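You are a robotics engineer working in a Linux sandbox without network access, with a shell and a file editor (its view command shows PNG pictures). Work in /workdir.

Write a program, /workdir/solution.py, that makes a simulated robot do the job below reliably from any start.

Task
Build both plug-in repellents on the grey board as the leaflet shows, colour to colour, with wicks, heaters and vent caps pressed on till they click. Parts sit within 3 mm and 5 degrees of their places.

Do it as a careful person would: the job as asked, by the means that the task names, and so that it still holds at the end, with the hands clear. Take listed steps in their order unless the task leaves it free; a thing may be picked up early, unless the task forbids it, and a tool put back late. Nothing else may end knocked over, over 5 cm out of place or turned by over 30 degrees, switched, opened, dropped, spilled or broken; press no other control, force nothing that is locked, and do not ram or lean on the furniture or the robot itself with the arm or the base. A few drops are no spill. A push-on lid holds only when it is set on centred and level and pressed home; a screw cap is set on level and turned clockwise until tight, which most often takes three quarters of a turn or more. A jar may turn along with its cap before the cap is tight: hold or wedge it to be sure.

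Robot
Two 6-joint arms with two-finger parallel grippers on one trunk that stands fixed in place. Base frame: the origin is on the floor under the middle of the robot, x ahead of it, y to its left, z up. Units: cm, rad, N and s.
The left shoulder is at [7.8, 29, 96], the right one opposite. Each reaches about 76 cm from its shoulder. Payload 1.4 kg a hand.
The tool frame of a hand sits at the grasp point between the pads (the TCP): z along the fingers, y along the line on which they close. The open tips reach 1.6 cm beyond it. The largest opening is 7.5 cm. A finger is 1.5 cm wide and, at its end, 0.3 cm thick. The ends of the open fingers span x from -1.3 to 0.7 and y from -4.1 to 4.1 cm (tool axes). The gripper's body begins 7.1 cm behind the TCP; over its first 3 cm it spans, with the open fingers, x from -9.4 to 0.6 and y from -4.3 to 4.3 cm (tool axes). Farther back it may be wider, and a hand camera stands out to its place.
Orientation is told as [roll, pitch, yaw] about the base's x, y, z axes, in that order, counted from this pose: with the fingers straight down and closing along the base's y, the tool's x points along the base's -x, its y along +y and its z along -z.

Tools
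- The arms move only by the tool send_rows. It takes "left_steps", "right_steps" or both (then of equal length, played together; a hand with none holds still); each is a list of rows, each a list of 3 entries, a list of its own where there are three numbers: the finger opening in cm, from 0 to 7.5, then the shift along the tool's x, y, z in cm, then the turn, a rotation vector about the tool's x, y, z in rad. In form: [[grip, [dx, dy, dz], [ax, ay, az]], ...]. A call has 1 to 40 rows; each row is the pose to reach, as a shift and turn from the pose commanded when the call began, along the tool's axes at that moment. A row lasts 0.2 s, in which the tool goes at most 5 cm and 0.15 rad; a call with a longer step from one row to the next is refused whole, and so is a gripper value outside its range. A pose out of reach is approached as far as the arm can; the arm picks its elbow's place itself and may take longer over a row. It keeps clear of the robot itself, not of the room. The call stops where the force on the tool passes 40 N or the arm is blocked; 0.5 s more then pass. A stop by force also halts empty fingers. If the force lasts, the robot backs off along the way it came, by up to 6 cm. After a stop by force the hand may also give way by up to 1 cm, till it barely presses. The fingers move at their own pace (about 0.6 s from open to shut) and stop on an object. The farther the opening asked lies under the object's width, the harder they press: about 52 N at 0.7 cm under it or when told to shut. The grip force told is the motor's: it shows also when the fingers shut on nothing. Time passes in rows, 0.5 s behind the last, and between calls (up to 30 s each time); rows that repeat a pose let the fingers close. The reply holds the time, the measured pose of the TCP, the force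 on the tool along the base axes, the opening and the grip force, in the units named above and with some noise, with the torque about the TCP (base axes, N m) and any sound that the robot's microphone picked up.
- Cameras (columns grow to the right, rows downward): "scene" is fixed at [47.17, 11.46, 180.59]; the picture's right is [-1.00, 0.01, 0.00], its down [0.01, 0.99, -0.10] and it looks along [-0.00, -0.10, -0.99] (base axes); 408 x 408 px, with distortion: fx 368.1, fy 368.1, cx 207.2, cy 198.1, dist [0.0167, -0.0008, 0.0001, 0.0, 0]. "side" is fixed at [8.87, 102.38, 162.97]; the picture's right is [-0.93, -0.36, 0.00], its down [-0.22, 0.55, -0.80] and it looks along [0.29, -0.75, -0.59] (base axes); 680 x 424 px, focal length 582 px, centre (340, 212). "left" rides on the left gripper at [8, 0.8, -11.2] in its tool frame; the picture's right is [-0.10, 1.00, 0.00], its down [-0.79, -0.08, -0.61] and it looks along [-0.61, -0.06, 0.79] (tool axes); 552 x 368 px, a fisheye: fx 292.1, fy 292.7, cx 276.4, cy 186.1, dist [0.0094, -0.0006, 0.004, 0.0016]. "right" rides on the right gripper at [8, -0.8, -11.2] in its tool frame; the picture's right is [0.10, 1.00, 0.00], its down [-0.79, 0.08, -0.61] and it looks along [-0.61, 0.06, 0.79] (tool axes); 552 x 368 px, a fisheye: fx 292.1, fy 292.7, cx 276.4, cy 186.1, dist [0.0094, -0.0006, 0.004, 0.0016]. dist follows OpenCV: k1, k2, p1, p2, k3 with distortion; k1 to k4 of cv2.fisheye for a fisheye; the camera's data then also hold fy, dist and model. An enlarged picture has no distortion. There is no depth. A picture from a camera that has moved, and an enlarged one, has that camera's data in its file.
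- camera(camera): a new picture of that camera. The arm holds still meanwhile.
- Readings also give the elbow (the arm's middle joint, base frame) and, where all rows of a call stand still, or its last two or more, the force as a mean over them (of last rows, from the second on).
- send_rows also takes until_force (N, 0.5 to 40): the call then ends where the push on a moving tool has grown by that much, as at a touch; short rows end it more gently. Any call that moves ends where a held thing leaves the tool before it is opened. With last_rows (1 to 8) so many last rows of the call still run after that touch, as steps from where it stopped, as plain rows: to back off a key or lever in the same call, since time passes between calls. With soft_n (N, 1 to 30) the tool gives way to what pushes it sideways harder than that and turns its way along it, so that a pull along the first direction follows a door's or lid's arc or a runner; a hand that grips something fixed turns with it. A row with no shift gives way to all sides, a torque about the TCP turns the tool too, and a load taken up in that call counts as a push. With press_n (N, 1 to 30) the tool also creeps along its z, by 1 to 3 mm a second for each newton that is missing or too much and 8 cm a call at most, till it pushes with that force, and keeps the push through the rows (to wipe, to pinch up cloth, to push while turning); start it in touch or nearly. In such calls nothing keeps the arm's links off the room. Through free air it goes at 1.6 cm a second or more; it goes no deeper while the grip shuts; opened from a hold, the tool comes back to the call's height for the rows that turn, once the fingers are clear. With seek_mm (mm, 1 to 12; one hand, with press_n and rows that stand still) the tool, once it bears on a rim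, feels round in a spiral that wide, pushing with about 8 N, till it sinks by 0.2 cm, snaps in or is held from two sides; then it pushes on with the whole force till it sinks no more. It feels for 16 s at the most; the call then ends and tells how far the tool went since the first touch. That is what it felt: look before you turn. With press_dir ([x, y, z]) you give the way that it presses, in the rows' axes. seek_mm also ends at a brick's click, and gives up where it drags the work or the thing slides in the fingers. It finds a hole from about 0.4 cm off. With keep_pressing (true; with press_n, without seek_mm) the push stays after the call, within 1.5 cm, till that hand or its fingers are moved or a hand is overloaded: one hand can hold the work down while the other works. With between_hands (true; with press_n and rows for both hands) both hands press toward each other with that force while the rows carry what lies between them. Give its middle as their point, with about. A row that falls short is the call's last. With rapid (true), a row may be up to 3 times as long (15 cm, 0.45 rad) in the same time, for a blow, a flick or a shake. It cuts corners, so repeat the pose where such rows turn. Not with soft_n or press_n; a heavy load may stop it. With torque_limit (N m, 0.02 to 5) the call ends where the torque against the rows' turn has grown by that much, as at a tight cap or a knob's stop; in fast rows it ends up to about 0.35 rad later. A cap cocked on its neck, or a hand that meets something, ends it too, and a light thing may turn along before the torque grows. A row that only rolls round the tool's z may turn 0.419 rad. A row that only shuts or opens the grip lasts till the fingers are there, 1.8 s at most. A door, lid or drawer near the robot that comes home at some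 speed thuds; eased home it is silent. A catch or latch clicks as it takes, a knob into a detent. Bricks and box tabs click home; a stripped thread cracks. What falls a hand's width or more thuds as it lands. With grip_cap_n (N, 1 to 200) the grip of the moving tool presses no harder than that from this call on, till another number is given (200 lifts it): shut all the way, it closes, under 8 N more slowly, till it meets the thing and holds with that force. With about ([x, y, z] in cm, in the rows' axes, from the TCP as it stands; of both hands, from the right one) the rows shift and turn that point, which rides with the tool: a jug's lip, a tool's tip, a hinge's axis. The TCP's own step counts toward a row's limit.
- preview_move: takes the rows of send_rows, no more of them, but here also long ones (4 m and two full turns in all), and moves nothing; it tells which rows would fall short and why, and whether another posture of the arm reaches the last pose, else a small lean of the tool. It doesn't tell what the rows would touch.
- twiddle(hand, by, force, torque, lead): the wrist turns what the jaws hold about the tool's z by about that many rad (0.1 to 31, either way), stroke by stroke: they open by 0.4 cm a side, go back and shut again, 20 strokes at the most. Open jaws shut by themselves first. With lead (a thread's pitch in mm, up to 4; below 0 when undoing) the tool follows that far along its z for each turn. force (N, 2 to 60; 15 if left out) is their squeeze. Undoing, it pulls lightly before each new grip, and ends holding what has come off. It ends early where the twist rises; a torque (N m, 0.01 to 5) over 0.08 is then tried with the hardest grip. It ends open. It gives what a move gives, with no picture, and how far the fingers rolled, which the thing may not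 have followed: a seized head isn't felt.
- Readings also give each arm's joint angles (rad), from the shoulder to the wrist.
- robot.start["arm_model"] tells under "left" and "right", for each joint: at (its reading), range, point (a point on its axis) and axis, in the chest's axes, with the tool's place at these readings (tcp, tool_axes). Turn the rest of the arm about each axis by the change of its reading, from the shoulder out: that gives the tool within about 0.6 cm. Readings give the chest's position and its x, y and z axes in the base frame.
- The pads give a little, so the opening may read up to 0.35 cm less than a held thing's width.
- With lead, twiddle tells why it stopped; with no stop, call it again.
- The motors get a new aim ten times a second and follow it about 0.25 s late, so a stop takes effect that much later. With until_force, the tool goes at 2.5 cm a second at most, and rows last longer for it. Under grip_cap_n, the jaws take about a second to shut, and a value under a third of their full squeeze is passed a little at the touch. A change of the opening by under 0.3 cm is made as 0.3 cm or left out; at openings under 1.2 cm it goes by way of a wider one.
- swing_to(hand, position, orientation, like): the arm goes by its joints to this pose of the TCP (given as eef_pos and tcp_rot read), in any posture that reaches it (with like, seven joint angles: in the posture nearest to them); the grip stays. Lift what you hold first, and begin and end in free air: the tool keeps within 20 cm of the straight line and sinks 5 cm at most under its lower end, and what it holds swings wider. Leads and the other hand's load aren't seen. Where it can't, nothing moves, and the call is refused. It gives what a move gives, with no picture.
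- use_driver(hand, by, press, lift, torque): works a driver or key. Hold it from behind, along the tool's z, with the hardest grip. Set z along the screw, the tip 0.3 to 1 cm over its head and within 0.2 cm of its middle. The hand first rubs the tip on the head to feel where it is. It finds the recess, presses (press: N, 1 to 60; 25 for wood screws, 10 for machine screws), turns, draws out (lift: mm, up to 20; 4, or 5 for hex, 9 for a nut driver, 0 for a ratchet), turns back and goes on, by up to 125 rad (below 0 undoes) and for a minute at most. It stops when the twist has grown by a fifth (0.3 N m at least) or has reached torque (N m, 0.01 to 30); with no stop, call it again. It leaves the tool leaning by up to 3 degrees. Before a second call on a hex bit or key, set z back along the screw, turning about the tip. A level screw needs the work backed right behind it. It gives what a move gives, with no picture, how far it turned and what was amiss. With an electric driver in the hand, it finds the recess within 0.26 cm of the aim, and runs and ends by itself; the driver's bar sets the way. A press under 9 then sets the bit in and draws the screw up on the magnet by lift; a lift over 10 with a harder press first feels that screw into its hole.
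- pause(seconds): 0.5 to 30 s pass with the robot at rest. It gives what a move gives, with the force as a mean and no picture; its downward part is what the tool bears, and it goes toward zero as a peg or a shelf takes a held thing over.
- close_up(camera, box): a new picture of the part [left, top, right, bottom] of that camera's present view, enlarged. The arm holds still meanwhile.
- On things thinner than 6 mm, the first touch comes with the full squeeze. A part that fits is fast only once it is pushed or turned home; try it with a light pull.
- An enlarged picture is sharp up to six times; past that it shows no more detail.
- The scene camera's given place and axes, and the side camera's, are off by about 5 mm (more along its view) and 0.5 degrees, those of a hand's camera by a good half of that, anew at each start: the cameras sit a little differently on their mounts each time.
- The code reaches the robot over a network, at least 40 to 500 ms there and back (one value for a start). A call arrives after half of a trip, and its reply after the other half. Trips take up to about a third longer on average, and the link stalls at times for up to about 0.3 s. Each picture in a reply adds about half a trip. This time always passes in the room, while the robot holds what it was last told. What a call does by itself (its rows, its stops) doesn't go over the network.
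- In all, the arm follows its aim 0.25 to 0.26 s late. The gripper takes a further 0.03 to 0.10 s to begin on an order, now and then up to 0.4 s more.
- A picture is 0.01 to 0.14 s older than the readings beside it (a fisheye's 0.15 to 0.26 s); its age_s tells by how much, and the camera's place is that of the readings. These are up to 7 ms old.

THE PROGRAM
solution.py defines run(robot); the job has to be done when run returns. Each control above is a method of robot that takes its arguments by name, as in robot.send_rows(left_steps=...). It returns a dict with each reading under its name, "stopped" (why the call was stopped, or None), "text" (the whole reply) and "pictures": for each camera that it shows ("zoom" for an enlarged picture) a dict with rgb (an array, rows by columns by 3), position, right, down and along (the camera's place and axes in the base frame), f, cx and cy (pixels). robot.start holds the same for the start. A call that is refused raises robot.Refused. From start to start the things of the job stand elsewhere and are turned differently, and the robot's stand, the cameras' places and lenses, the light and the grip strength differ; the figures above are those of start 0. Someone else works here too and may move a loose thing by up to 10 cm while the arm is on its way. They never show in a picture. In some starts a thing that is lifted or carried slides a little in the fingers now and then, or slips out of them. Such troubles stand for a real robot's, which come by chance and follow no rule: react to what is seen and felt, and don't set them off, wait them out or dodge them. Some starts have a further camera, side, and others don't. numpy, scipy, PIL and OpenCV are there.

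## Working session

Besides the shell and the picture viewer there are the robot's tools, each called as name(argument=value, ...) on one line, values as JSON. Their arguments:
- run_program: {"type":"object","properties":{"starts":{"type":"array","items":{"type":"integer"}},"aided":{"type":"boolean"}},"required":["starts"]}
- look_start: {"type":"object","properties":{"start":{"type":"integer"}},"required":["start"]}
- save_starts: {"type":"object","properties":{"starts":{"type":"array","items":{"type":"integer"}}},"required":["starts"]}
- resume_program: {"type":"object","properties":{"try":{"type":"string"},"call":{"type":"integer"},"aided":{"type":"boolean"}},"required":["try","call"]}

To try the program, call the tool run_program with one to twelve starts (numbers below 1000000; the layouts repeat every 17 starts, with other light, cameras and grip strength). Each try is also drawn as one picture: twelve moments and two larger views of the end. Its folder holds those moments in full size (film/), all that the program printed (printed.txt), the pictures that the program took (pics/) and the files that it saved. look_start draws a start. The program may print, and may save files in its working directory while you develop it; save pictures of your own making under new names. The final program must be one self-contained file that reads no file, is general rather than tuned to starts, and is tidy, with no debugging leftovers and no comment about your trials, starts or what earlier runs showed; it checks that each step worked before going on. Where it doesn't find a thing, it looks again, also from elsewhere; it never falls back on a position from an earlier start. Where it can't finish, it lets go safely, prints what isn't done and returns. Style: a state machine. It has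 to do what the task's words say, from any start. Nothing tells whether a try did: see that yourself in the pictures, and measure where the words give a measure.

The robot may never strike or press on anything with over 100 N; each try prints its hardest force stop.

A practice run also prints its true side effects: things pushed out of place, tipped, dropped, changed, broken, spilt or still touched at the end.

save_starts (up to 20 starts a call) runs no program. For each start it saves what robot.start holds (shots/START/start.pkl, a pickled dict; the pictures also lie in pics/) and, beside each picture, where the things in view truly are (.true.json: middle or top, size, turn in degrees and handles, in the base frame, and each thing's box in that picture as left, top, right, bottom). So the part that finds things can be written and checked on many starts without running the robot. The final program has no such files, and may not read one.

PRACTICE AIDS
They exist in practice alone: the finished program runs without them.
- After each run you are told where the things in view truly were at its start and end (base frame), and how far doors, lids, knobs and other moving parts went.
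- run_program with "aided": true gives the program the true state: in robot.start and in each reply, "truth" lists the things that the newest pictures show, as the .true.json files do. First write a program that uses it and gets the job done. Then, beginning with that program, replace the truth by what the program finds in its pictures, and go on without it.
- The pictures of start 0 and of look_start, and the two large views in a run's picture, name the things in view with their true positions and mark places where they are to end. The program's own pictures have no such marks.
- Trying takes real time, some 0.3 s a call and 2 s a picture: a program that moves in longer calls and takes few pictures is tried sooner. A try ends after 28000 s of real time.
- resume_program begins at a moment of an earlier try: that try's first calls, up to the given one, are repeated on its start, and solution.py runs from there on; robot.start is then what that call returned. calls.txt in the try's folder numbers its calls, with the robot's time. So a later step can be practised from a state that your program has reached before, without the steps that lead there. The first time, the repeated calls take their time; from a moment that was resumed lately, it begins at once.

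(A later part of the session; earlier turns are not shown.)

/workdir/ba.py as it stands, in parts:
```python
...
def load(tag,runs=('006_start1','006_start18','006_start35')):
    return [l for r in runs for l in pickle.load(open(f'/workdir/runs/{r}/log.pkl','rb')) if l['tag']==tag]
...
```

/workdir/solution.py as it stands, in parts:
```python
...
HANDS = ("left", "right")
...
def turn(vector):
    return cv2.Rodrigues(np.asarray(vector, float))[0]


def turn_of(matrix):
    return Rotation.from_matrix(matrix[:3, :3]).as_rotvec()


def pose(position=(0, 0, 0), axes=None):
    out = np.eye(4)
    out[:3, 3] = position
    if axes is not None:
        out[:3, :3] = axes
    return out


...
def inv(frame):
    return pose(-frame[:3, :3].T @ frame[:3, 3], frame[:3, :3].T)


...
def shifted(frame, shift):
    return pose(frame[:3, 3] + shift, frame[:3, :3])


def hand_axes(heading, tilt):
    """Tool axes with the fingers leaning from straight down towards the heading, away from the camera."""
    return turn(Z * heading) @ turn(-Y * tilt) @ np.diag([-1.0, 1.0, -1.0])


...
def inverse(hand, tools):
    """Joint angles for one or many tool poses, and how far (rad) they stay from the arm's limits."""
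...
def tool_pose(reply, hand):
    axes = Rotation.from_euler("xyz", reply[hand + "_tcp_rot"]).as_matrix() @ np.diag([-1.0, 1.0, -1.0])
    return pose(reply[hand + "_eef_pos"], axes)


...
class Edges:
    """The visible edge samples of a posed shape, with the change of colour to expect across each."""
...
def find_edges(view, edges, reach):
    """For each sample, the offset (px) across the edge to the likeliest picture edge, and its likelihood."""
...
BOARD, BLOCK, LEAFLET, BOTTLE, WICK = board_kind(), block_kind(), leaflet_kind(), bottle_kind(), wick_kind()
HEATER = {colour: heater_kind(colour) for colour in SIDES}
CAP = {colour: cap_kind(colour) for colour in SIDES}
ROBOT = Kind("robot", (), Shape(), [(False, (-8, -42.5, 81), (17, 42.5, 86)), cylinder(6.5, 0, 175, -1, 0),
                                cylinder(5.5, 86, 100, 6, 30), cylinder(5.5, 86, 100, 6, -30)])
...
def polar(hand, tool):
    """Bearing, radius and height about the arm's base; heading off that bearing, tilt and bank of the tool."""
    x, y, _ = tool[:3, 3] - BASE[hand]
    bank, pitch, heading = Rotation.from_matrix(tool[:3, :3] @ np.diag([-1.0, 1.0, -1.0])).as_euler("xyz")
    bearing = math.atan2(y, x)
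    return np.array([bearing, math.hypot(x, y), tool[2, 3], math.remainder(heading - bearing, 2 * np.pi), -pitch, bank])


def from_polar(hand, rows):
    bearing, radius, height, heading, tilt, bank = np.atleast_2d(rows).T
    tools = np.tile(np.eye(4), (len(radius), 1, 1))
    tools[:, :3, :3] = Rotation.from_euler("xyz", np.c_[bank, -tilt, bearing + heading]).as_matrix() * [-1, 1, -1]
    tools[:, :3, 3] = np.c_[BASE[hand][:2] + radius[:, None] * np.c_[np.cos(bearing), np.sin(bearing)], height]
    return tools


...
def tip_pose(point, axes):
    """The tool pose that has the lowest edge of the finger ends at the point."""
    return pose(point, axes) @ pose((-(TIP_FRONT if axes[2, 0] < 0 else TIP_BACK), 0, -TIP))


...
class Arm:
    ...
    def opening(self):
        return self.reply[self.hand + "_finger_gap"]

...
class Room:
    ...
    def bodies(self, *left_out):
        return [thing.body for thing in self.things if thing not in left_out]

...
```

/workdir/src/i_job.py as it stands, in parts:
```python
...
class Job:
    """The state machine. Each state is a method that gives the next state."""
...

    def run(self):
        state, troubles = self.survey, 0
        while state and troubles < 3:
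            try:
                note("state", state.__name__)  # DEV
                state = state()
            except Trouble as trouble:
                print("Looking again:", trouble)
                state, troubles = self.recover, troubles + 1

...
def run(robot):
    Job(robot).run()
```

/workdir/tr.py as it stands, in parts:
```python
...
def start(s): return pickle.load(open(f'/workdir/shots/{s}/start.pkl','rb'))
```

View /workdir/runs/010_start2/film.png

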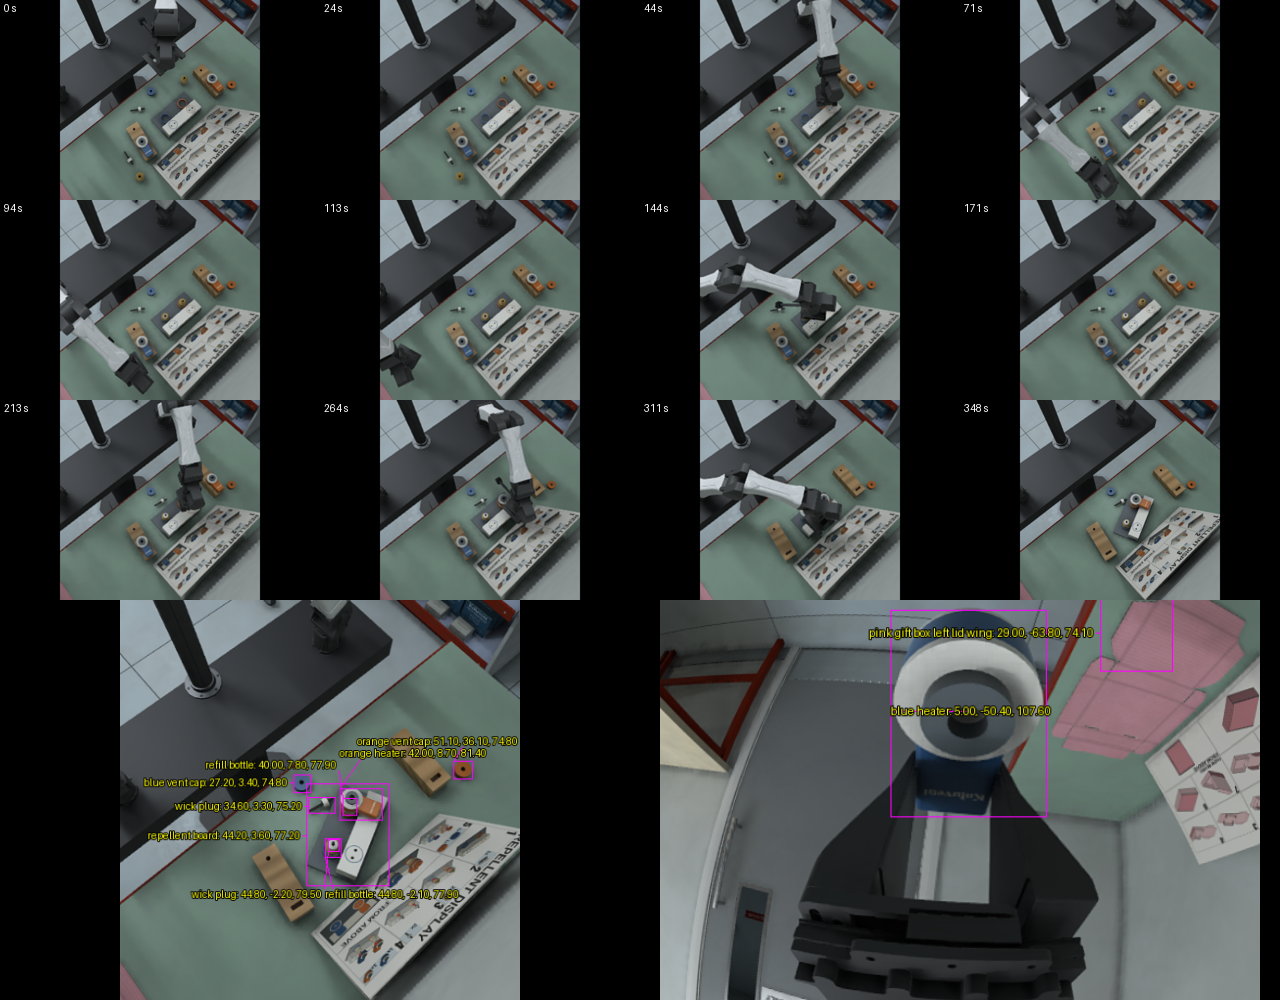

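```bash
cd /workdir && grep -v " pic " runs/010_start2/notes.txt | sed 's/stopped in row.*got/STOP/; s/\["\(left\|right\) joints allow[^"]*"//' | cut -c1-220 | tail -n 22; ls runs/010_start2 | head -20; ls runs/010_start2/film; tail -n 30 runs/010_start2/calls.txt
```

```text
[148 314s] sight board 0.83 [-0.08  0.09  0.  ] [ 0.19 -0.12  0.19]
[148 314s] held 0.92 [-0.   -0.03  0.  ] [ 0.22 -0.06  0.76] y [0.   0.05]
[148 314s] align [0.1  0.03 2.65] [-0.19 -0.44 -1.11] 0.24
[150 317s] sight board 0.86 [-0.09 -0.    0.04] [0.09 0.07 0.09]
[150 317s] held 0.92 [0. 0. 0.] [-0.04  0.01 -0.15] y [0.   0.04]
[150 317s] align [-0.01  0.06  2.8 ] [-0.02  0.01  0.01] 0.06
[151 320s] lowered None [-0.04  0.04  0.17] [ 1.1 -0.2  1.1] 
[151 320s] sight board 0.84 [ 0.01  0.01 -0.09] [0.06 0.   0.02]
[151 320s] held 0.89 [-0.   -0.01  0.  ] [0.05 0.02 0.32] y [0.   0.05]
[151 320s] at [-0.02  0.02  0.19]
[152 323s] push 10 [-0.11 -0.01  0.07] [-0.19 -0.26  0.51] [-0.96 -1.14  8.65] None , 'stops so far: 1, the hardest at 40 N']
[153 325s] push 18 [-0.1  -0.03 -0.06] [-0.19 -0.32  0.51] [-1.47 -1.35 16.5 ] None , 'stops so far: 1, the hardest at 40 N']
[154 327s] push 25 [-0.17  0.   -0.21] [-0.19 -0.43  0.51] [-2.33 -1.82 23.37] None , 'stops so far: 1, the hardest at 40 N']
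[155 330s]   SOUND ['heard: snap'] ['stopped', 'text', 'clock', 'heard', 'stops so far', 'pictures']
[155 330s] push 30 [-0.29 -0.13 -0.54] [-0.47 -0.21  0.55] [-3.02 -2.   27.54] None , 'heard: snap', 'stops so far: 1, the hardest at 40 N']
[157 332s] state press
[158 335s]   SOUND ['heard: pop'] ['stopped', 'text', 'clock', 'heard', 'stops so far', 'pictures']
[158 335s] sight board 0.14 [0.83 2.09 0.03] [ 4.52 -1.43 -2.29]
[158 335s] state recover
[159 337s] state survey
[160 343s] state recover
[160 343s] state survey
calls.txt
film
film.png
fit001_bottle.jpg
fit002_board.jpg
fit003_held.jpg
fit004_board.jpg
fit005_held.jpg
fit006_board.jpg
fit007_held.jpg
fit008_board.jpg
fit009_verify.jpg
fit010_bottle.jpg
fit011_bottle.jpg
fit012_board.jpg
fit013_held.jpg
fit014_board.jpg
fit015_held.jpg
fit016_board.jpg
fit017_held.jpg
00_0s.png
01_24s.png
02_44s.png
03_71s.png
04_94s.png
05_113s.png
06_144s.png
07_171s.png
08_213s.png
09_264s.png
10_311s.png
11_348s.png
199 308.5 s send_rows
200 310.6 s send_rows
201 310.7 s close_up
202 312.2 s send_rows
203 313.4 s send_rows
204 314.5 s send_rows
205 314.6 s close_up
206 316.1 s send_rows
207 317.1 s send_rows
208 317.2 s close_up
209 320.1 s send_rows
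210 320.2 s close_up
211 322.9 s send_rows
212 325.1 s send_rows
213 327.4 s send_rows
214 329.6 s send_rows
215 330.9 s send_rows
216 332.3 s send_rows
217 335.0 s send_rows
218 335.1 s close_up
219 336.9 s send_rows
220 343.1 s send_rows
221 343.2 s camera
222 344.3 s close_up
223 344.7 s camera
224 345.6 s close_up
225 346.0 s camera
226 347.1 s close_up
227 347.5 s camera
228 348.3 s close_up
```

```bash
cd /workdir
cat > h_dev.py <<'E'


import pickle, time, os, io
np.set_printoptions(precision=2, suppress=True, linewidth=200)
DEV = dict(n=0, calls=0, clock=0.0, fits=[], job=None, snaps={}, rec=None)
KINDS = [BOARD, BLOCK, LEAFLET, BOTTLE, WICK, ROBOT, *HEATER.values(), *CAP.values()]
class Pk(pickle.Pickler):
    def persistent_id(s, o):
        if isinstance(o, Rec): return 'robot'
        if isinstance(o, Kind) and any(o is k for k in KINDS): return KINDS.index(o)
        if isinstance(o, dict) and 'rgb' in o and DEV['rec']:
            for k, v in DEV['rec'].start['pictures'].items():
                if v is o: return ('pic', k)
class Upk(pickle.Unpickler):
    def persistent_load(s, i): return DEV['rec'] if i == 'robot' else dict(DEV['lens'][i[1]]) if isinstance(i, tuple) else KINDS[i]
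    def find_class(s, m, n): return globals()[n] if n in globals() and m not in ('numpy', 'builtins', 'collections') and not m.startswith('numpy') else super().find_class(m, n)
def note(*a):
    line = f"[{DEV['calls']} {DEV['clock']:.0f}s] " + " ".join(str(x) for x in a)
    open('notes.txt', 'a').write(line + "\n")
    if a[0] == 'state' and DEV['job'] is not None:
        b = io.BytesIO()
        try: Pk(b).dump(DEV['job']); DEV['snaps'][DEV['calls']] = (a[1], b.getvalue())
        except Exception as e: print('snap failed', e)
def keep(view, bodies, others, tag):
    im = np.ascontiguousarray(view.rgb.clip(0, 255).astype(np.uint8))
    DEV['n'] += 1; job = DEV['job']
    DEV['fits'].append(dict(n=DEV['n'], tag=tag, jpg=cv2.imencode('.png', im)[1], camera=view.camera.copy(), f=view.f, centre=view.centre, frame=bodies[0][1],
        things=[(t.kind.name, t.kind.paints, t.pose.copy()) for t in job.room.things[1:]], tool=job.arm.tool, gap=job.arm.opening, part=job.room.things.index(job.part)-1 if job.part in job.room.things else None))
    for s, T in bodies:
        e = Edges(view, s, T, others)
        if not len(e): continue
        o, f = find_edges(view, e, 3)
        for p, oo, ff in zip(e.pixels, o, f):
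            cv2.circle(im, tuple((p * 16).astype(int)), 16, (0, 255, 0) if (abs(oo) < 1.5 and ff > 0.3) else (255, 0, 0), -1, cv2.LINE_AA, 4)
    cv2.imwrite(f"fit{DEV['calls']:03d}_{tag}.jpg", im[..., ::-1])
class Rec:
    def __init__(s, r): s.r = r; s.start = r.start; s.Refused = r.Refused
    def __getattr__(s, n):
        def f(**k):
            o = getattr(s.r, n)(**k)
            DEV['calls'] += 1
            DEV['clock'] = o.get('clock', DEV['clock'])
            if n not in ('camera', 'close_up', 'preview_move'):
                for h in HANDS:
                    if h + '_steps' in k or n == 'pause':
                        rows = k.get(h + '_steps', [[0, [0] * 3, [0] * 3]])
                        extra = {a: b for a, b in o.items() if not a.startswith(('left_', 'right_', 'chest', 'left joints', 'right joints')) and a not in ('text', 'clock', 'pictures') and b is not None}
                        open('log.txt', 'a').write(f"[{DEV['calls']} {DEV['clock']:.1f}] {h[0]} n{len(rows)} g{rows[-1][0]:.1f} {np.array(rows[-1][1])} {np.array(rows[-1][2])} { {a: np.round(b, 2).tolist() for a, b in k.items() if 'steps' not in a} } -> "
                            f"{np.array(o[h + '_eef_pos'])} q{np.array(o[h + '_joint angles'])} F{np.array(o.get(h + '_mean force', o[h + '_wrist_force']))} gap {o[h + '_finger_gap']} {o[h + '_grip_force']} {extra}\n")
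            if o.get('heard'): note('  HEARD', o['heard'])
            return o
        return f
def restore(robot, folder, call):
    rec = DEV['rec'] = Rec(robot)
    data = pickle.load(open(f'/workdir/runs/{folder}/snaps.pkl', 'rb')); DEV['lens'] = data['lens']
    state, blob = data['snaps'][call]; DEV['calls'] = call
    DEV['job'] = Upk(io.BytesIO(blob)).load()
    return DEV['job'], state
def run(robot):
    try:
        if RESUME:
            job, state = restore(robot, *RESUME)
            if 'experiment' in globals(): experiment(job, state)
            else: job.run(getattr(job, state))
        else:
            DEV['rec'] = Rec(robot); DEV['lens'] = robot.start['pictures']
            job = DEV['job'] = Job(DEV['rec'])
            job.run(job.survey)
    finally:
        pickle.dump(DEV['fits'], open('fits.pkl', 'wb')); pickle.dump(dict(snaps=DEV['snaps'], lens=DEV.get('lens')), open('snaps.pkl', 'wb'))
E
cat > build.sh <<'E'
#!/bin/sh
# ./build.sh | ./build.sh final | ./build.sh FOLDER CALL [experiment.py]
cd /workdir
if [ "$1" = final ]; then cat src/*.py | grep -v '# DEV$' > solution.py
elif [ -n "$1" ]; then (cat src/*.py h_dev.py; echo "RESUME = ('$1', $2)"; [ -n "$3" ] && cat $3) > solution.py
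else (cat src/*.py h_dev.py; echo "RESUME = None") > solution.py; fi
python3 -m py_compile solution.py
E
python3 - <<'E'
p='/workdir/src/i_job.py'; s=open(p).read()
s=s.replace("""    def run(self):
        state, troubles = self.survey, 0
""","""    def run(self, state):
        troubles = 0
""").replace("    Job(robot).run()","    job = Job(robot)\n    job.run(job.survey)")
open(p,'w').write(s)
E
sed -n 48,62p runs/010_start1/calls.txt; sed -n 78,96p runs/010_start2/calls.txt; grep -n "^\[\(5[6-9]\|6[0-9]\) " runs/010_start2/notes.txt | cut -c1-60 | head -30
```

```text
48 87.7 s send_rows
49 92.0 s send_rows
50 92.3 s close_up
51 94.4 s send_rows
52 96.0 s send_rows
53 97.2 s send_rows
54 97.5 s close_up
55 99.1 s send_rows
56 100.4 s send_rows
57 100.7 s close_up
58 103.3 s send_rows
59 103.7 s close_up
60 105.6 s send_rows
61 107.2 s send_rows
62 107.5 s close_up
78 121.7 s send_rows
79 123.5 s send_rows
80 127.6 s send_rows
81 127.7 s close_up
82 129.3 s send_rows
83 130.4 s send_rows
84 130.5 s close_up
85 131.9 s send_rows
86 132.9 s send_rows
87 133.1 s close_up
88 136.5 s send_rows
89 136.6 s close_up
90 138.3 s send_rows
91 139.7 s send_rows
92 142.8 s send_rows
93 142.9 s close_up
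94 144.4 s send_rows
95 145.5 s send_rows
96 145.6 s close_up
111:[56 136s] lowered None [-0.05 -0.08  1.18] [0.  0.  0.8]
112:[56 136s]   pic 31
113:[56 136s] sight board 0.69 [ 0.05  0.02 -0.02] [ 0.12 -0
114:[56 136s]   pic 32
115:[56 136s] held 0.63 [-0.2   0.02  0.24] [-0.09 -1.83  0.
116:[56 136s] at [-0.    0.4   1.31]
117:[58 140s] state press
118:[59 143s]   pic 33
119:[59 143s] sight board 0.86 [-0.72 -0.27  0.68] [-0.54  1
120:[59 143s]   pic 34
121:[59 143s] to press 0.89 [-0.23  0.17  0.85] [ 4.28  3.07
122:[61 146s]   pic 35
123:[61 146s] sight board 0.89 [-0.04  0.06  0.08] [ 0.04 -0
124:[61 146s]   pic 36
125:[61 146s] to press 0.89 [-0.22  0.18  0.86] [ 4.37  2.94
126:[65 152s] touch stopped in row 5 (right hand): the force
127:[66 154s] push 10 [-0.01  0.01 -0.05] [ 0.26 -0.   -0.03
128:[67 156s] push 18 [-0.01  0.03 -0.18] [ 0.51 -0.31 -0.03
129:[68 159s] push 25 [-0.03  0.04 -0.33] [ 0.69 -0.61 -0.03
130:[69 161s] push 30 [-0.15 -0.06 -0.78] [ 0.56 -0.28 -0.01
```

```bash
cd /workdir && awk '$2>148 && $2<165' runs/010_start2/calls.txt; echo; awk '$2>116 && $2<128' runs/010_start1/calls.txt
cat > x4.py <<'E'
def run(robot):
    np.set_printoptions(precision=2, suppress=True, linewidth=200)
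    h='right'; r=robot.start; T0=tool_pose(r,h)
    def show(tag,r):
        T=tool_pose(r,h); print(tag, f"{r['clock']:.1f}", T[:3,3]-T0[:3,3], np.array(r.get(h+'_mean force',r[h+'_wrist_force'])), r[h+'_finger_gap'], r['stopped'], r.get('heard'), r.get('stops so far'))
    down=(-T0[2,:3])
    show('start',r)
    show('pause',robot.pause(seconds=1))
    show('pause',robot.pause(seconds=2))
    def rows(d,n=2,**k): return robot.send_rows(right_steps=[[0.9,(down*d).tolist(),[0,0,0]]]*n,**k)
    show('still',rows(0,3))
    show('still',rows(0,3))
    for i in range(3): show('up .3',rows(-0.3,3))
    show('pause',robot.pause(seconds=2))
    for i in range(14):
        r=rows(0.15,2); show('down .15',r)
        if r['stopped'] or r.get('heard'): break
    show('pause',robot.pause(seconds=1))
    for i in range(4): show('up .5',rows(-0.5,2))
    for f in (10,20,30):
        show(f'press {f}',rows(0,8,press_n=f,press_dir=down.tolist()))
        show('pause',robot.pause(seconds=1))
        show('still',rows(0,3))
    for i in range(5): show('up .5',rows(-0.5,2))
    print(robot.send_rows(right_steps=[[0.9,[0,0,0],[0,0,0]]]*8,press_n=20,press_dir=down.tolist())['text'])
E
cat src/*.py x4.py > solution.py
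```

```text
98 148.3 s send_rows
99 150.4 s send_rows
100 152.0 s send_rows
101 154.3 s send_rows
102 156.5 s send_rows
103 158.8 s send_rows
104 161.0 s send_rows
105 162.3 s send_rows
106 163.9 s send_rows
107 164.1 s close_up

67 116.8 s send_rows
68 118.8 s send_rows
69 120.8 s send_rows
70 123.8 s send_rows
71 124.2 s close_up
72 125.7 s send_rows
73 126.7 s send_rows
74 127.0 s close_up
```

resume_program(try="010_start2", call=104)

```text
start 2: the program ran to its end; ended at 216 s after 41 calls; force stops 1, the hardest at 42 N; side effects: rb wick1 is still touched; picture: runs/011_start2/film.png
truly, at the start (base frame, cm): repellent board middle [44.3, 5.0, 77.2], turned -90.0 degrees; refill bottle middle [33.9, 19.4, 76.7], turned -159.0 degrees; refill bottle middle [54.5, -26.0, 76.7], turned 179.0 degrees; wick plug middle [30.0, -7.5, 75.1], turned -121.0 degrees; orange heater middle [45.5, 28.2, 79.7], turned -93.0 degrees; orange vent cap middle [51.1, 36.1, 74.8], turned -68.0 degrees; wick plug middle [44.9, -24.9, 75.1], turned 175.0 degrees; blue heater middle [46.4, -16.3, 79.7], turned -98.0 degrees; blue vent cap middle [27.2, 3.5, 74.8], turned -151.0 degrees; pink gift box lid flap middle [39.3, -55.2, 74.1], turned to 0.0 degrees (shut 90.0, open 0.0); pink gift box left lid wing middle [29.0, -63.8, 74.1], turned to 0.0 degrees (shut 90.0, open 0.0); pink gift box lid middle [39.3, -64.0, 74.1], turned to 0.0 degrees (shut 90.0, open 0.0); pink gift box left back ear middle [28.0, -73.4, 74.1], turned to 0.0 degrees (shut 90.0, open 0.0); parts block middle [42.3, 28.4, 76.3], turned -93.0 degrees; pink gift box right lid wing middle [49.6, -63.8, 74.1], turned to 0.0 degrees (shut 90.0, open 0.0); pink gift box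 back wall middle [39.3, -73.3, 74.1], turned to -0.0 degrees (shut 90.0, open 0.0)
truly, at the end (base frame, cm): repellent board middle [44.3, 5.0, 77.2], turned -90.0 degrees; refill bottle middle [42.3, 10.4, 77.9], turned -157.0 degrees; refill bottle middle [42.4, -0.5, 77.9], turned 176.0 degrees; wick plug middle [30.0, -7.5, 75.1], turned -121.0 degrees; orange heater middle [45.5, 28.2, 79.7], turned -93.0 degrees; orange vent cap middle [51.1, 36.1, 74.8], turned -68.0 degrees; wick plug middle [42.4, -0.4, 79.4], turned -173.0 degrees; blue heater middle [46.4, -16.3, 79.7], turned -98.0 degrees; blue vent cap middle [27.2, 3.5, 74.8], turned -151.0 degrees; parts block middle [43.3, -15.8, 76.3], turned -98.0 degrees; leaflet middle [63.6, 2.3, 87.3], turned -89.0 degrees; parts block middle [42.3, 28.4, 76.3], turned -93.0 degrees
truly, parts that move: pink gift box lid flap turns from 90 (shut) to 0 (open) degrees: 0 at the start, 0 to 0 on the way, 0 at the end; pink gift box left lid wing turns from 90 (shut) to 0 (open) degrees: 0 at the start, 0 to 0 on the way, 0 at the end; pink gift box lid turns from 90 (shut) to 0 (open) degrees: 0 at the start, 0 to 0 on the way, 0 at the end; pink gift box left back ear turns from 90 (shut) to 0 (open) degrees: 0 at the start, 0 to 0 on the way, 0 at the end; pink gift box right lid wing turns from 90 (shut) to 0 (open) degrees: 0 at the start, 0 to 0 on the way, 0 at the end; pink gift box back wall turns from 90 (shut) to 0 (open) degrees: -0 at the start, -0 to -0 on the way, -0 at the end
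None None 1, the hardest at 42 N
up .5 190.4 [0.21 0.29 0.69] [-0.7 -1.6  8.5] 0.82 None None 1, the hardest at 42 N
up .5 191.4 [0.08 0.21 0.86] [-1.9 -1.6  2.3] 0.82 None None 1, the hardest at 42 N
up .5 192.4 [-0.04  0.03  1.05] [-0.9 -0.7 -0.7] 0.82 None None 1, the hardest at 42 N
up .5 193.5 [-0.03  0.08  1.48] [-0.6 -0.6 -0.1] 0.82 None None 1, the hardest at 42 N
press 10 195.7 [-0.12  0.04  0.13] [0.41 0.08 6.11] 0.82 None None 1, the hardest at 42 N
pause 197.4 [-0.1   0.05  0.13] [0.62 0.42 9.28] 0.82 None None 1, the hardest at 42 N
still 198.6 [-0.1   0.06  0.13] [0.44 0.34 9.16] 0.82 None None 1, the hardest at 42 N
press 20 200.9 [-0.15  0.02 -0.16] [-0.69 -0.47 18.01] 0.82 None snap 1, the hardest at 42 N
pause 202.5 [-0.14  0.04 -0.16] [-0.68 -0.79 19.81] 0.82 None None 1, the hardest at 42 N
still 203.7 [-0.13  0.05 -0.16] [-0.99 -1.13 19.28] 0.82 None None 1, the hardest at 42 N
press 30 206.0 [-0.27 -0.05 -0.54] [-2.02 -1.89 27.44] 0.82 None None 1, the hardest at 42 N
pause 207.6 [-0.26 -0.04 -0.55] [-2.07 -1.9  28.62] 0.82 None None 1, the hardest at 42 N
still 208.9 [-0.26 -0.04 -0.55] [-2.38 -1.49 28.27] 0.82 None None 1, the hardest at 42 N
up .5 209.9 [-0.06  0.09 -0.26] [-2.2 -1.  25.1] 0.82 None None 1, the hardest at 42 N
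up .5 211.0 [-0.06  0.12 -0.18] [-2.2 -1.4 19. ] 0.82 None None 1, the hardest at 42 N
up .5 212.0 [-0.01  0.09 -0.06] [-2.4 -0.7 12.4] 0.82 None None 1, the hardest at 42 N
up .5 213.1 [0.01 0.09 0.04] [-1.8 -1.7  4.6] 0.82 None None 1, the hardest at 42 N
up .5 214.1 [0.01 0.09 0.24] [-1.3 -1.1  0.5] 0.82 None None 1, the hardest at 42 N
clock: 216.4
left_eef_pos: [6.37, 51.8, 110.28]
left_tcp_rot: [-0.032, -0.51, 1.59]
left_wrist_force: [-0.9, -0.5, 0.4]
left_mean force: [0.07, 0.04, 0.02]
left_wrist_torque: [0.01, 0.03, -0.03]
left_finger_gap: 5.42
left_grip_force: 0.2
left_joint angles: [-1.574, -0.38, 0.0, 1.656, 1.356, 1.548, 0.014]
left_elbow: [5.99, 22.21, 120.5]
right_eef_pos: [42.55, -1.19, 82.34]
right_tcp_rot: [0.028, -0.178, 0.678]
right_wrist_force: [-3.0, -1.7, 19.4]
right_mean force: [-1.28, -1.09, 16.0]
right_wrist_torque: [-0.06, 0.0, 0.0]
right_finger_gap: 0.82
right_grip_force: 0.0
right_joint angles: [0.658, 0.871, 0.0, 1.192, 0.902, 1.539, -0.019]
right_elbow: [23.47, -16.4, 113.0]
right joints allow a turn about the tool's z of: [2.094, -2.094]
chest position: [-0.04, 0.0, 96.0]
chest axes: [[1.0, 0.0, 0.0003], [0.0, 1.0, 0.0], [-0.0003, 0.0, 1.0]]
stops so far: 1, the hardest at 42 N
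```

```bash
cd /workdir && head -32 runs/011_start2/printed.txt
```

```text
start 161.0 [0. 0. 0.] [-2.02 -2.05 27.9 ] 0.82 None None None
pause 162.7 [0.03 0.04 0.  ] [-1.77 -1.82 28.54] 0.82 None None None
pause 165.3 [0.03 0.04 0.  ] [-1.93 -2.07 28.81] 0.82 None None None
still 166.6 [0.04 0.04 0.  ] [-1.63 -2.07 28.73] 0.82 None None None
still 167.8 [0.04 0.04 0.  ] [-1.59 -2.07 28.66] 0.82 None None None
up .3 169.0 [0.08 0.18 0.22] [-2.27 -2.45 27.86] 0.82 None None None
up .3 170.3 [0.21 0.24 0.44] [-1.96 -2.04 25.62] 0.82 None None None
up .3 171.5 [0.23 0.21 0.51] [-0.67 -1.1  22.51] 0.82 None None None
pause 174.2 [0.23 0.21 0.51] [-0.97 -1.41 22.44] 0.82 None None None
down .15 175.2 [0.24 0.22 0.5 ] [-1.8 -1.2 22. ] 0.82 None None None
down .15 176.3 [0.22 0.17 0.39] [-2.1 -0.5 25.3] 0.82 None None None
down .15 177.3 [0.13 0.21 0.33] [-2.4 -2.8 26.4] 0.82 None None None
down .15 178.3 [0.08 0.15 0.25] [-2.4 -1.5 28.2] 0.82 None None None
down .15 179.4 [0.05 0.13 0.17] [-0.6 -1.2 28.2] 0.82 None None None
down .15 180.4 [-0.01  0.12  0.  ] [-2.3 -1.4 29. ] 0.82 None None None
down .15 181.5 [-0.01  0.06 -0.16] [-1.7 -2.  28.6] 0.82 None None None
down .15 182.5 [-0.07  0.06 -0.24] [-1.7 -1.7 30.9] 0.82 None None None
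down .15 183.6 [-0.05  0.03 -0.27] [-1.5 -2.5 32.5] 0.82 None None None
down .15 184.6 [-0.08  0.06 -0.31] [-1.3 -1.6 34.8] 0.82 None None None
down .15 185.7 [-0.1   0.07 -0.33] [-2.6 -2.  37. ] 0.82 None None None
down .15 186.7 [-0.11  0.08 -0.36] [-1.8 -2.8 37.9] 0.82 None None None
down .15 187.7 [0.17 0.3  0.58] [-0.2 -1.6 13.7] 0.82 stopped in row 2 (right hand): the force on the tool passed its limit at 42 N (the readings are from after the stop); the commanded pose is now the measured one None 1, the hardest at 42 N
pause 189.3 [0.19 0.31 0.59] [-0.14 -0.88 14.21] 0.82 None None 1, the hardest at 42 N
up .5 190.4 [0.21 0.29 0.69] [-0.7 -1.6  8.5] 0.82 None None 1, the hardest at 42 N
up .5 191.4 [0.08 0.21 0.86] [-1.9 -1.6  2.3] 0.82 None None 1, the hardest at 42 N
up .5 192.4 [-0.04  0.03  1.05] [-0.9 -0.7 -0.7] 0.82 None None 1, the hardest at 42 N
up .5 193.5 [-0.03  0.08  1.48] [-0.6 -0.6 -0.1] 0.82 None None 1, the hardest at 42 N
press 10 195.7 [-0.12  0.04  0.13] [0.41 0.08 6.11] 0.82 None None 1, the hardest at 42 N
pause 197.4 [-0.1   0.05  0.13] [0.62 0.42 9.28] 0.82 None None 1, the hardest at 42 N
still 198.6 [-0.1   0.06  0.13] [0.44 0.34 9.16] 0.82 None None 1, the hardest at 42 N
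press 20 200.9 [-0.15  0.02 -0.16] [-0.69 -0.47 18.01] 0.82 None snap 1, the hardest at 42 N
pause 202.5 [-0.14  0.04 -0.16] [-0.68 -0.79 19.81] 0.82 None None 1, the hardest at 42 N
```

```bash
cd /workdir
cat > x4.py <<'E'
def run(robot):
    np.set_printoptions(precision=2, suppress=True, linewidth=200)
    h='left'; r=robot.start; T0=tool_pose(r,h)
    print(r['text']); print(polar(h,T0), inverse(h,T0))
    r=robot.send_rows(left_steps=[[0,[0,0,0],[0,0,0]]]); print(r['text'])
    T0=tool_pose(r,h)
    p=polar(h,T0)
    for hd,t in [(-120,-49),(-100,-49),(-150,-45),(180,-45),(150,-45),(120,-45),(90,-45),(-90,-45),(-60,-45)]:
        T=from_polar(h,[p[0],46,92,np.radians(hd),np.radians(t),0])[0]; d=inv(T0)@T
        print(hd,t,inverse(h,T), robot.preview_move(left_steps=[[0,d[:3,3].tolist(),turn_of(d).tolist()]])['text'][:700])
    cv2.imwrite('side.png',robot.camera(camera='scene')['pictures']['scene']['rgb'][...,::-1])
E
cat src/*.py x4.py > solution.py
```

```text
(no output)
```

resume_program(try="010_start1", call=70)

```text
start 1: the program ran to its end; ended at 128 s after 11 calls; force stops 0; side effects: rb wick0 is still touched; picture: runs/012_start1/film.png
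truly, at the start (base frame, cm): repellent board middle [53.5, 15.6, 77.2], turned -92.0 degrees; refill bottle middle [43.3, 54.4, 76.7], turned 77.0 degrees; refill bottle middle [37.0, 19.3, 76.7], turned -115.0 degrees; wick plug middle [37.8, 29.8, 75.1], turned 42.0 degrees; orange heater middle [55.5, 33.4, 79.7], turned -90.0 degrees; orange vent cap middle [51.2, 43.1, 74.8], turned -133.0 degrees; wick plug middle [54.5, -25.8, 75.1], turned -142.0 degrees; blue heater middle [56.3, -2.5, 79.7], turned -85.0 degrees; blue vent cap middle [38.6, 7.9, 74.8], turned -50.0 degrees; parts block middle [52.3, 33.4, 76.3], turned -90.0 degrees; parts block middle [53.1, -2.8, 76.3], turned -85.0 degrees
truly, at the end (base frame, cm): repellent board middle [53.5, 15.6, 77.2], turned -92.0 degrees; refill bottle middle [51.3, 10.1, 77.9], turned 73.0 degrees; refill bottle middle [51.8, 21.2, 77.9], turned -114.0 degrees; wick plug middle [47.8, 24.7, 84.8], turned 58.0 degrees; orange heater middle [55.5, 33.4, 79.7], turned -90.0 degrees; orange vent cap middle [51.2, 43.1, 74.8], turned -133.0 degrees; wick plug middle [54.5, -25.8, 75.1], turned -142.0 degrees; blue heater middle [56.3, -2.5, 79.7], turned -85.0 degrees; blue vent cap middle [38.6, 7.9, 74.8], turned -50.0 degrees; parts block middle [52.3, 33.4, 76.3], turned -90.0 degrees; leaflet middle [74.4, 15.4, 87.3], turned -88.0 degrees; parts block middle [53.1, -2.8, 76.3], turned -85.0 degrees
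662)) left hand would fall short: row 1 (row 1: joint 4 at its end (1 is at the shoulder); short by 7.0 cm and 3.019 rad; another posture of the arm reaches the last pose)
-100 -49 (array([-0.47,  0.9 ,  1.13,  1.29, -0.84,  1.32]), np.float64(0.2421287936252161)) left hand would fall short: row 1 (row 1: joint 4 at its end (1 is at the shoulder); short by 7.0 cm and 2.688 rad; another posture of the arm reaches the last pose)
-150 -45 (array([-0.35,  0.27,  2.16,  0.07, -0.5 ,  2.56]), np.float64(-0.505100412877213)) left hand would fall short: row 1 (row 1: joint 6 at its end (1 is at the shoulder); short by 3.6 cm and 1.414 rad; no clear posture reaches the last pose from here; it does with the tool turned by [0.349, 0.14, 0.367] rad about the base axes)
180 -45 (array([-0.13,  0.17,  2.33, -0.15, -0.  ,  3.14]), np.float64(-1.082592653589793)) left hand would fall short: row 1 (row 1: joint 6 at its end (1 is at the shoulder); short by 2.8 cm and 0.908 rad; no clear posture reaches the last pose from here)
150 -45 (array([ 0.09,  0.27,  2.16,  0.07,  0.5 , -2.56]), np.float64(-0.5051004128772139)) left hand would fall short: row 1 (row 1: joint 6 at its end (1 is at the shoulder); short by 1.5 cm and 0.384 rad; no clear posture reaches the last pose from here; it does with the tool turned by [-0.297, 0.227, -0.367] rad about the base axes)
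120 -45 (array([ 0.19,  0.57,  1.67,  0.71,  0.77, -1.85]), np.float64(0.2074720650580728)) every row is in reach
90 -45 (array([ 0.18,  1.08,  0.76,  1.6 ,  0.74, -1.14]), np.float64(-0.06692709550371667)) left hand would fall short: row 1 (row 1: joint 4 at its end (1 is at the shoulder); short by 6.5 cm and 0.716 rad; no clear posture reaches the last pose from here; it does with the tool turned by [-0.017, -0.175, 0.192] rad about the base axes)
-90 -45 (array([-0.44,  1.08,  0.76,  1.6 , -0.74,  1.14]), np.float64(-0.06692709550371667)) left hand would fall short: row 1 (row 1: joint 4 at its end (1 is at the shoulder); short by 7.0 cm and 2.513 rad; no clear posture reaches the last pose from here; it does with the tool turned by [0.175, -0.157, -0.122] rad about the base axes)
-60 -45 (array([-0.37,  1.38,  0.24,  2.12, -0.54,  0.64]), np.float64(-0.6534877514933015)) left hand would fall short: row 1 (row 1: joint 4 at its end (1 is at the shoulder); short by 7.0 cm and 2.007 rad; no clear posture reaches the last pose from here; it does with the tool turned by [0.14, -0.349, -0.367] rad about the base axes)
```

```bash
cd /workdir && cat runs/012_start1/printed.txt | grep -v "^right_\|^chest"
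```

```text
clock: 123.8
left_eef_pos: [47.47, 24.5, 86.48]
left_tcp_rot: [0.017, 0.33, 0.808]
left_wrist_force: [-3.5, 0.2, -0.4]
left_wrist_torque: [0.0, 0.0, -0.01]
left_finger_gap: 2.2
left_grip_force: 27.3
left_joint angles: [-0.026, 1.052, 0.0, 0.805, 1.536, 1.353, 0.752]
left_elbow: [30.9, 30.62, 109.1]
left hand out of reach, approached as far as the arm can: row 11 (row 11: joint 4 at its end (1 is at the shoulder); short by 1.2 cm and 0.105 rad)
left joints allow a turn about the tool's z of: [0.0, -1.222]
[-0.13 41.83 86.48  0.94 -0.33  0.02] (array([ 0.02,  1.05,  0.81,  1.54,  0.22, -0.75]), np.float64(-3.3279436209454616e-05))
clock: 124.9
left_eef_pos: [47.48, 24.5, 86.49]
left_tcp_rot: [0.016, 0.33, 0.808]
left_wrist_force: [-2.0, -0.1, -0.2]
left_mean force: [-2.09, -0.1, -0.52]
left_wrist_torque: [0.03, -0.04, -0.01]
left_finger_gap: 2.2
left_grip_force: 27.7
left_joint angles: [-0.026, 1.051, 0.0, 0.805, 1.536, 1.353, 0.752]
left_elbow: [30.9, 30.62, 109.1]
left joints allow a turn about the tool's z of: [0.0, -1.222]
-120 -49 (array([-0.47,  0.58,  1.7 ,  0.66, -0.84,  1.85]), np.float64(0.20684007208296662)) left hand would fall short: row 1 (row 1: joint 4 at its end (1 is at the shoulder); short by 7.0 cm and 3.019 rad; another posture of the arm reaches the last pose)
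-100 -49 (array([-0.47,  0.9 ,  1.13,  1.29, -0.84,  1.32]), np.float64(0.2421287936252161)) left hand would fall short: row 1 (row 1: joint 4 at its end (1 is at the shoulder); short by 7.0 cm and 2.688 rad; another posture of the arm reaches the last pose)
-150 -45 (array([-0.35,  0.27,  2.16,  0.07, -0.5 ,  2.56]), np.float64(-0.505100412877213)) left hand would fall short: row 1 (row 1: joint 6 at its end (1 is at the shoulder); short by 3.6 cm and 1.414 rad; no clear posture reaches the last pose from here; it does with the tool turned by [0.349, 0.14, 0.367] rad about the base axes)
180 -45 (array([-0.13,  0.17,  2.33, -0.15, -0.  ,  3.14]), np.float64(-1.082592653589793)) left hand would fall short: row 1 (row 1: joint 6 at its end (1 is at the shoulder); short by 2.8 cm and 0.908 rad; no clear posture reaches the last pose from here)
150 -45 (array([ 0.09,  0.27,  2.16,  0.07,  0.5 , -2.56]), np.float64(-0.5051004128772139)) left hand would fall short: row 1 (row 1: joint 6 at its end (1 is at the shoulder); short by 1.5 cm and 0.384 rad; no clear posture reaches the last pose from here; it does with the tool turned by [-0.297, 0.227, -0.367] rad about the base axes)
120 -45 (array([ 0.19,  0.57,  1.67,  0.71,  0.77, -1.85]), np.float64(0.2074720650580728)) every row is in reach
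90 -45 (array([ 0.18,  1.08,  0.76,  1.6 ,  0.74, -1.14]), np.float64(-0.06692709550371667)) left hand would fall short: row 1 (row 1: joint 4 at its end (1 is at the shoulder); short by 6.5 cm and 0.716 rad; no clear posture reaches the last pose from here; it does with the tool turned by [-0.017, -0.175, 0.192] rad about the base axes)
-90 -45 (array([-0.44,  1.08,  0.76,  1.6 , -0.74,  1.14]), np.float64(-0.06692709550371667)) left hand would fall short: row 1 (row 1: joint 4 at its end (1 is at the shoulder); short by 7.0 cm and 2.513 rad; no clear posture reaches the last pose from here; it does with the tool turned by [0.175, -0.157, -0.122] rad about the base axes)
-60 -45 (array([-0.37,  1.38,  0.24,  2.12, -0.54,  0.64]), np.float64(-0.6534877514933015)) left hand would fall short: row 1 (row 1: joint 4 at its end (1 is at the shoulder); short by 7.0 cm and 2.007 rad; no clear posture reaches the last pose from here; it does with the tool turned by [0.14, -0.349, -0.367] rad about the base axes)
```

```bash
cd /workdir && cat > x4.py <<'E'
import pickle
def run(robot):
    h='right'; r=robot.start; cmd=[tool_pose(r,h)]; log=[]
    def go(tools,**k):
        rows=[[0.0,(inv(cmd[0])@T)[:3,3].tolist(),turn_of(inv(cmd[0])@T).tolist()] for T in tools]
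        r=robot.send_rows(right_steps=rows,**k); cmd[0]=tools[-1]
        log.append((cmd[0],{a:b for a,b in r.items() if a.startswith(h) or a=='stopped'})); return r
    def line(T,n=4):
        s=cmd[0]; rot=turn_of(T@inv(s))
        return go([pose(s[:3,3]+p*(T-s)[:3,3],turn(p*rot)@s[:3,:3]) for p in [*np.arange(1,n+1)/n,1,1,1]])
    for P,hd,t in (((40,-36,74),0.7,0.5),((44,-40,74),-0.2,0.2)):
        T=tip_pose(np.array(P,float),hand_axes(hd,t))
        line(shifted(T,Z*12),14); line(shifted(T,Z*2),5)
        for d in ((0,0,-.8),(0,0,-1.6),(0,0,-2.2),(1.5,0,-2.0),(0,0,-2.0),(-1.5,0,-2),(0,0,-2),(0,2,-2),(0,0,-2),(0,-2,-2),(0,0,-2),(0,0,-1),(0,0,2)):
            if line(shifted(T,d),3)['stopped']: print('stopped'); break
        line(shifted(T,Z*12),5)
    pickle.dump(log,open('k.pkl','wb'))
E
cat src/*.py x4.py > solution.py
```

```text
(no output)
```

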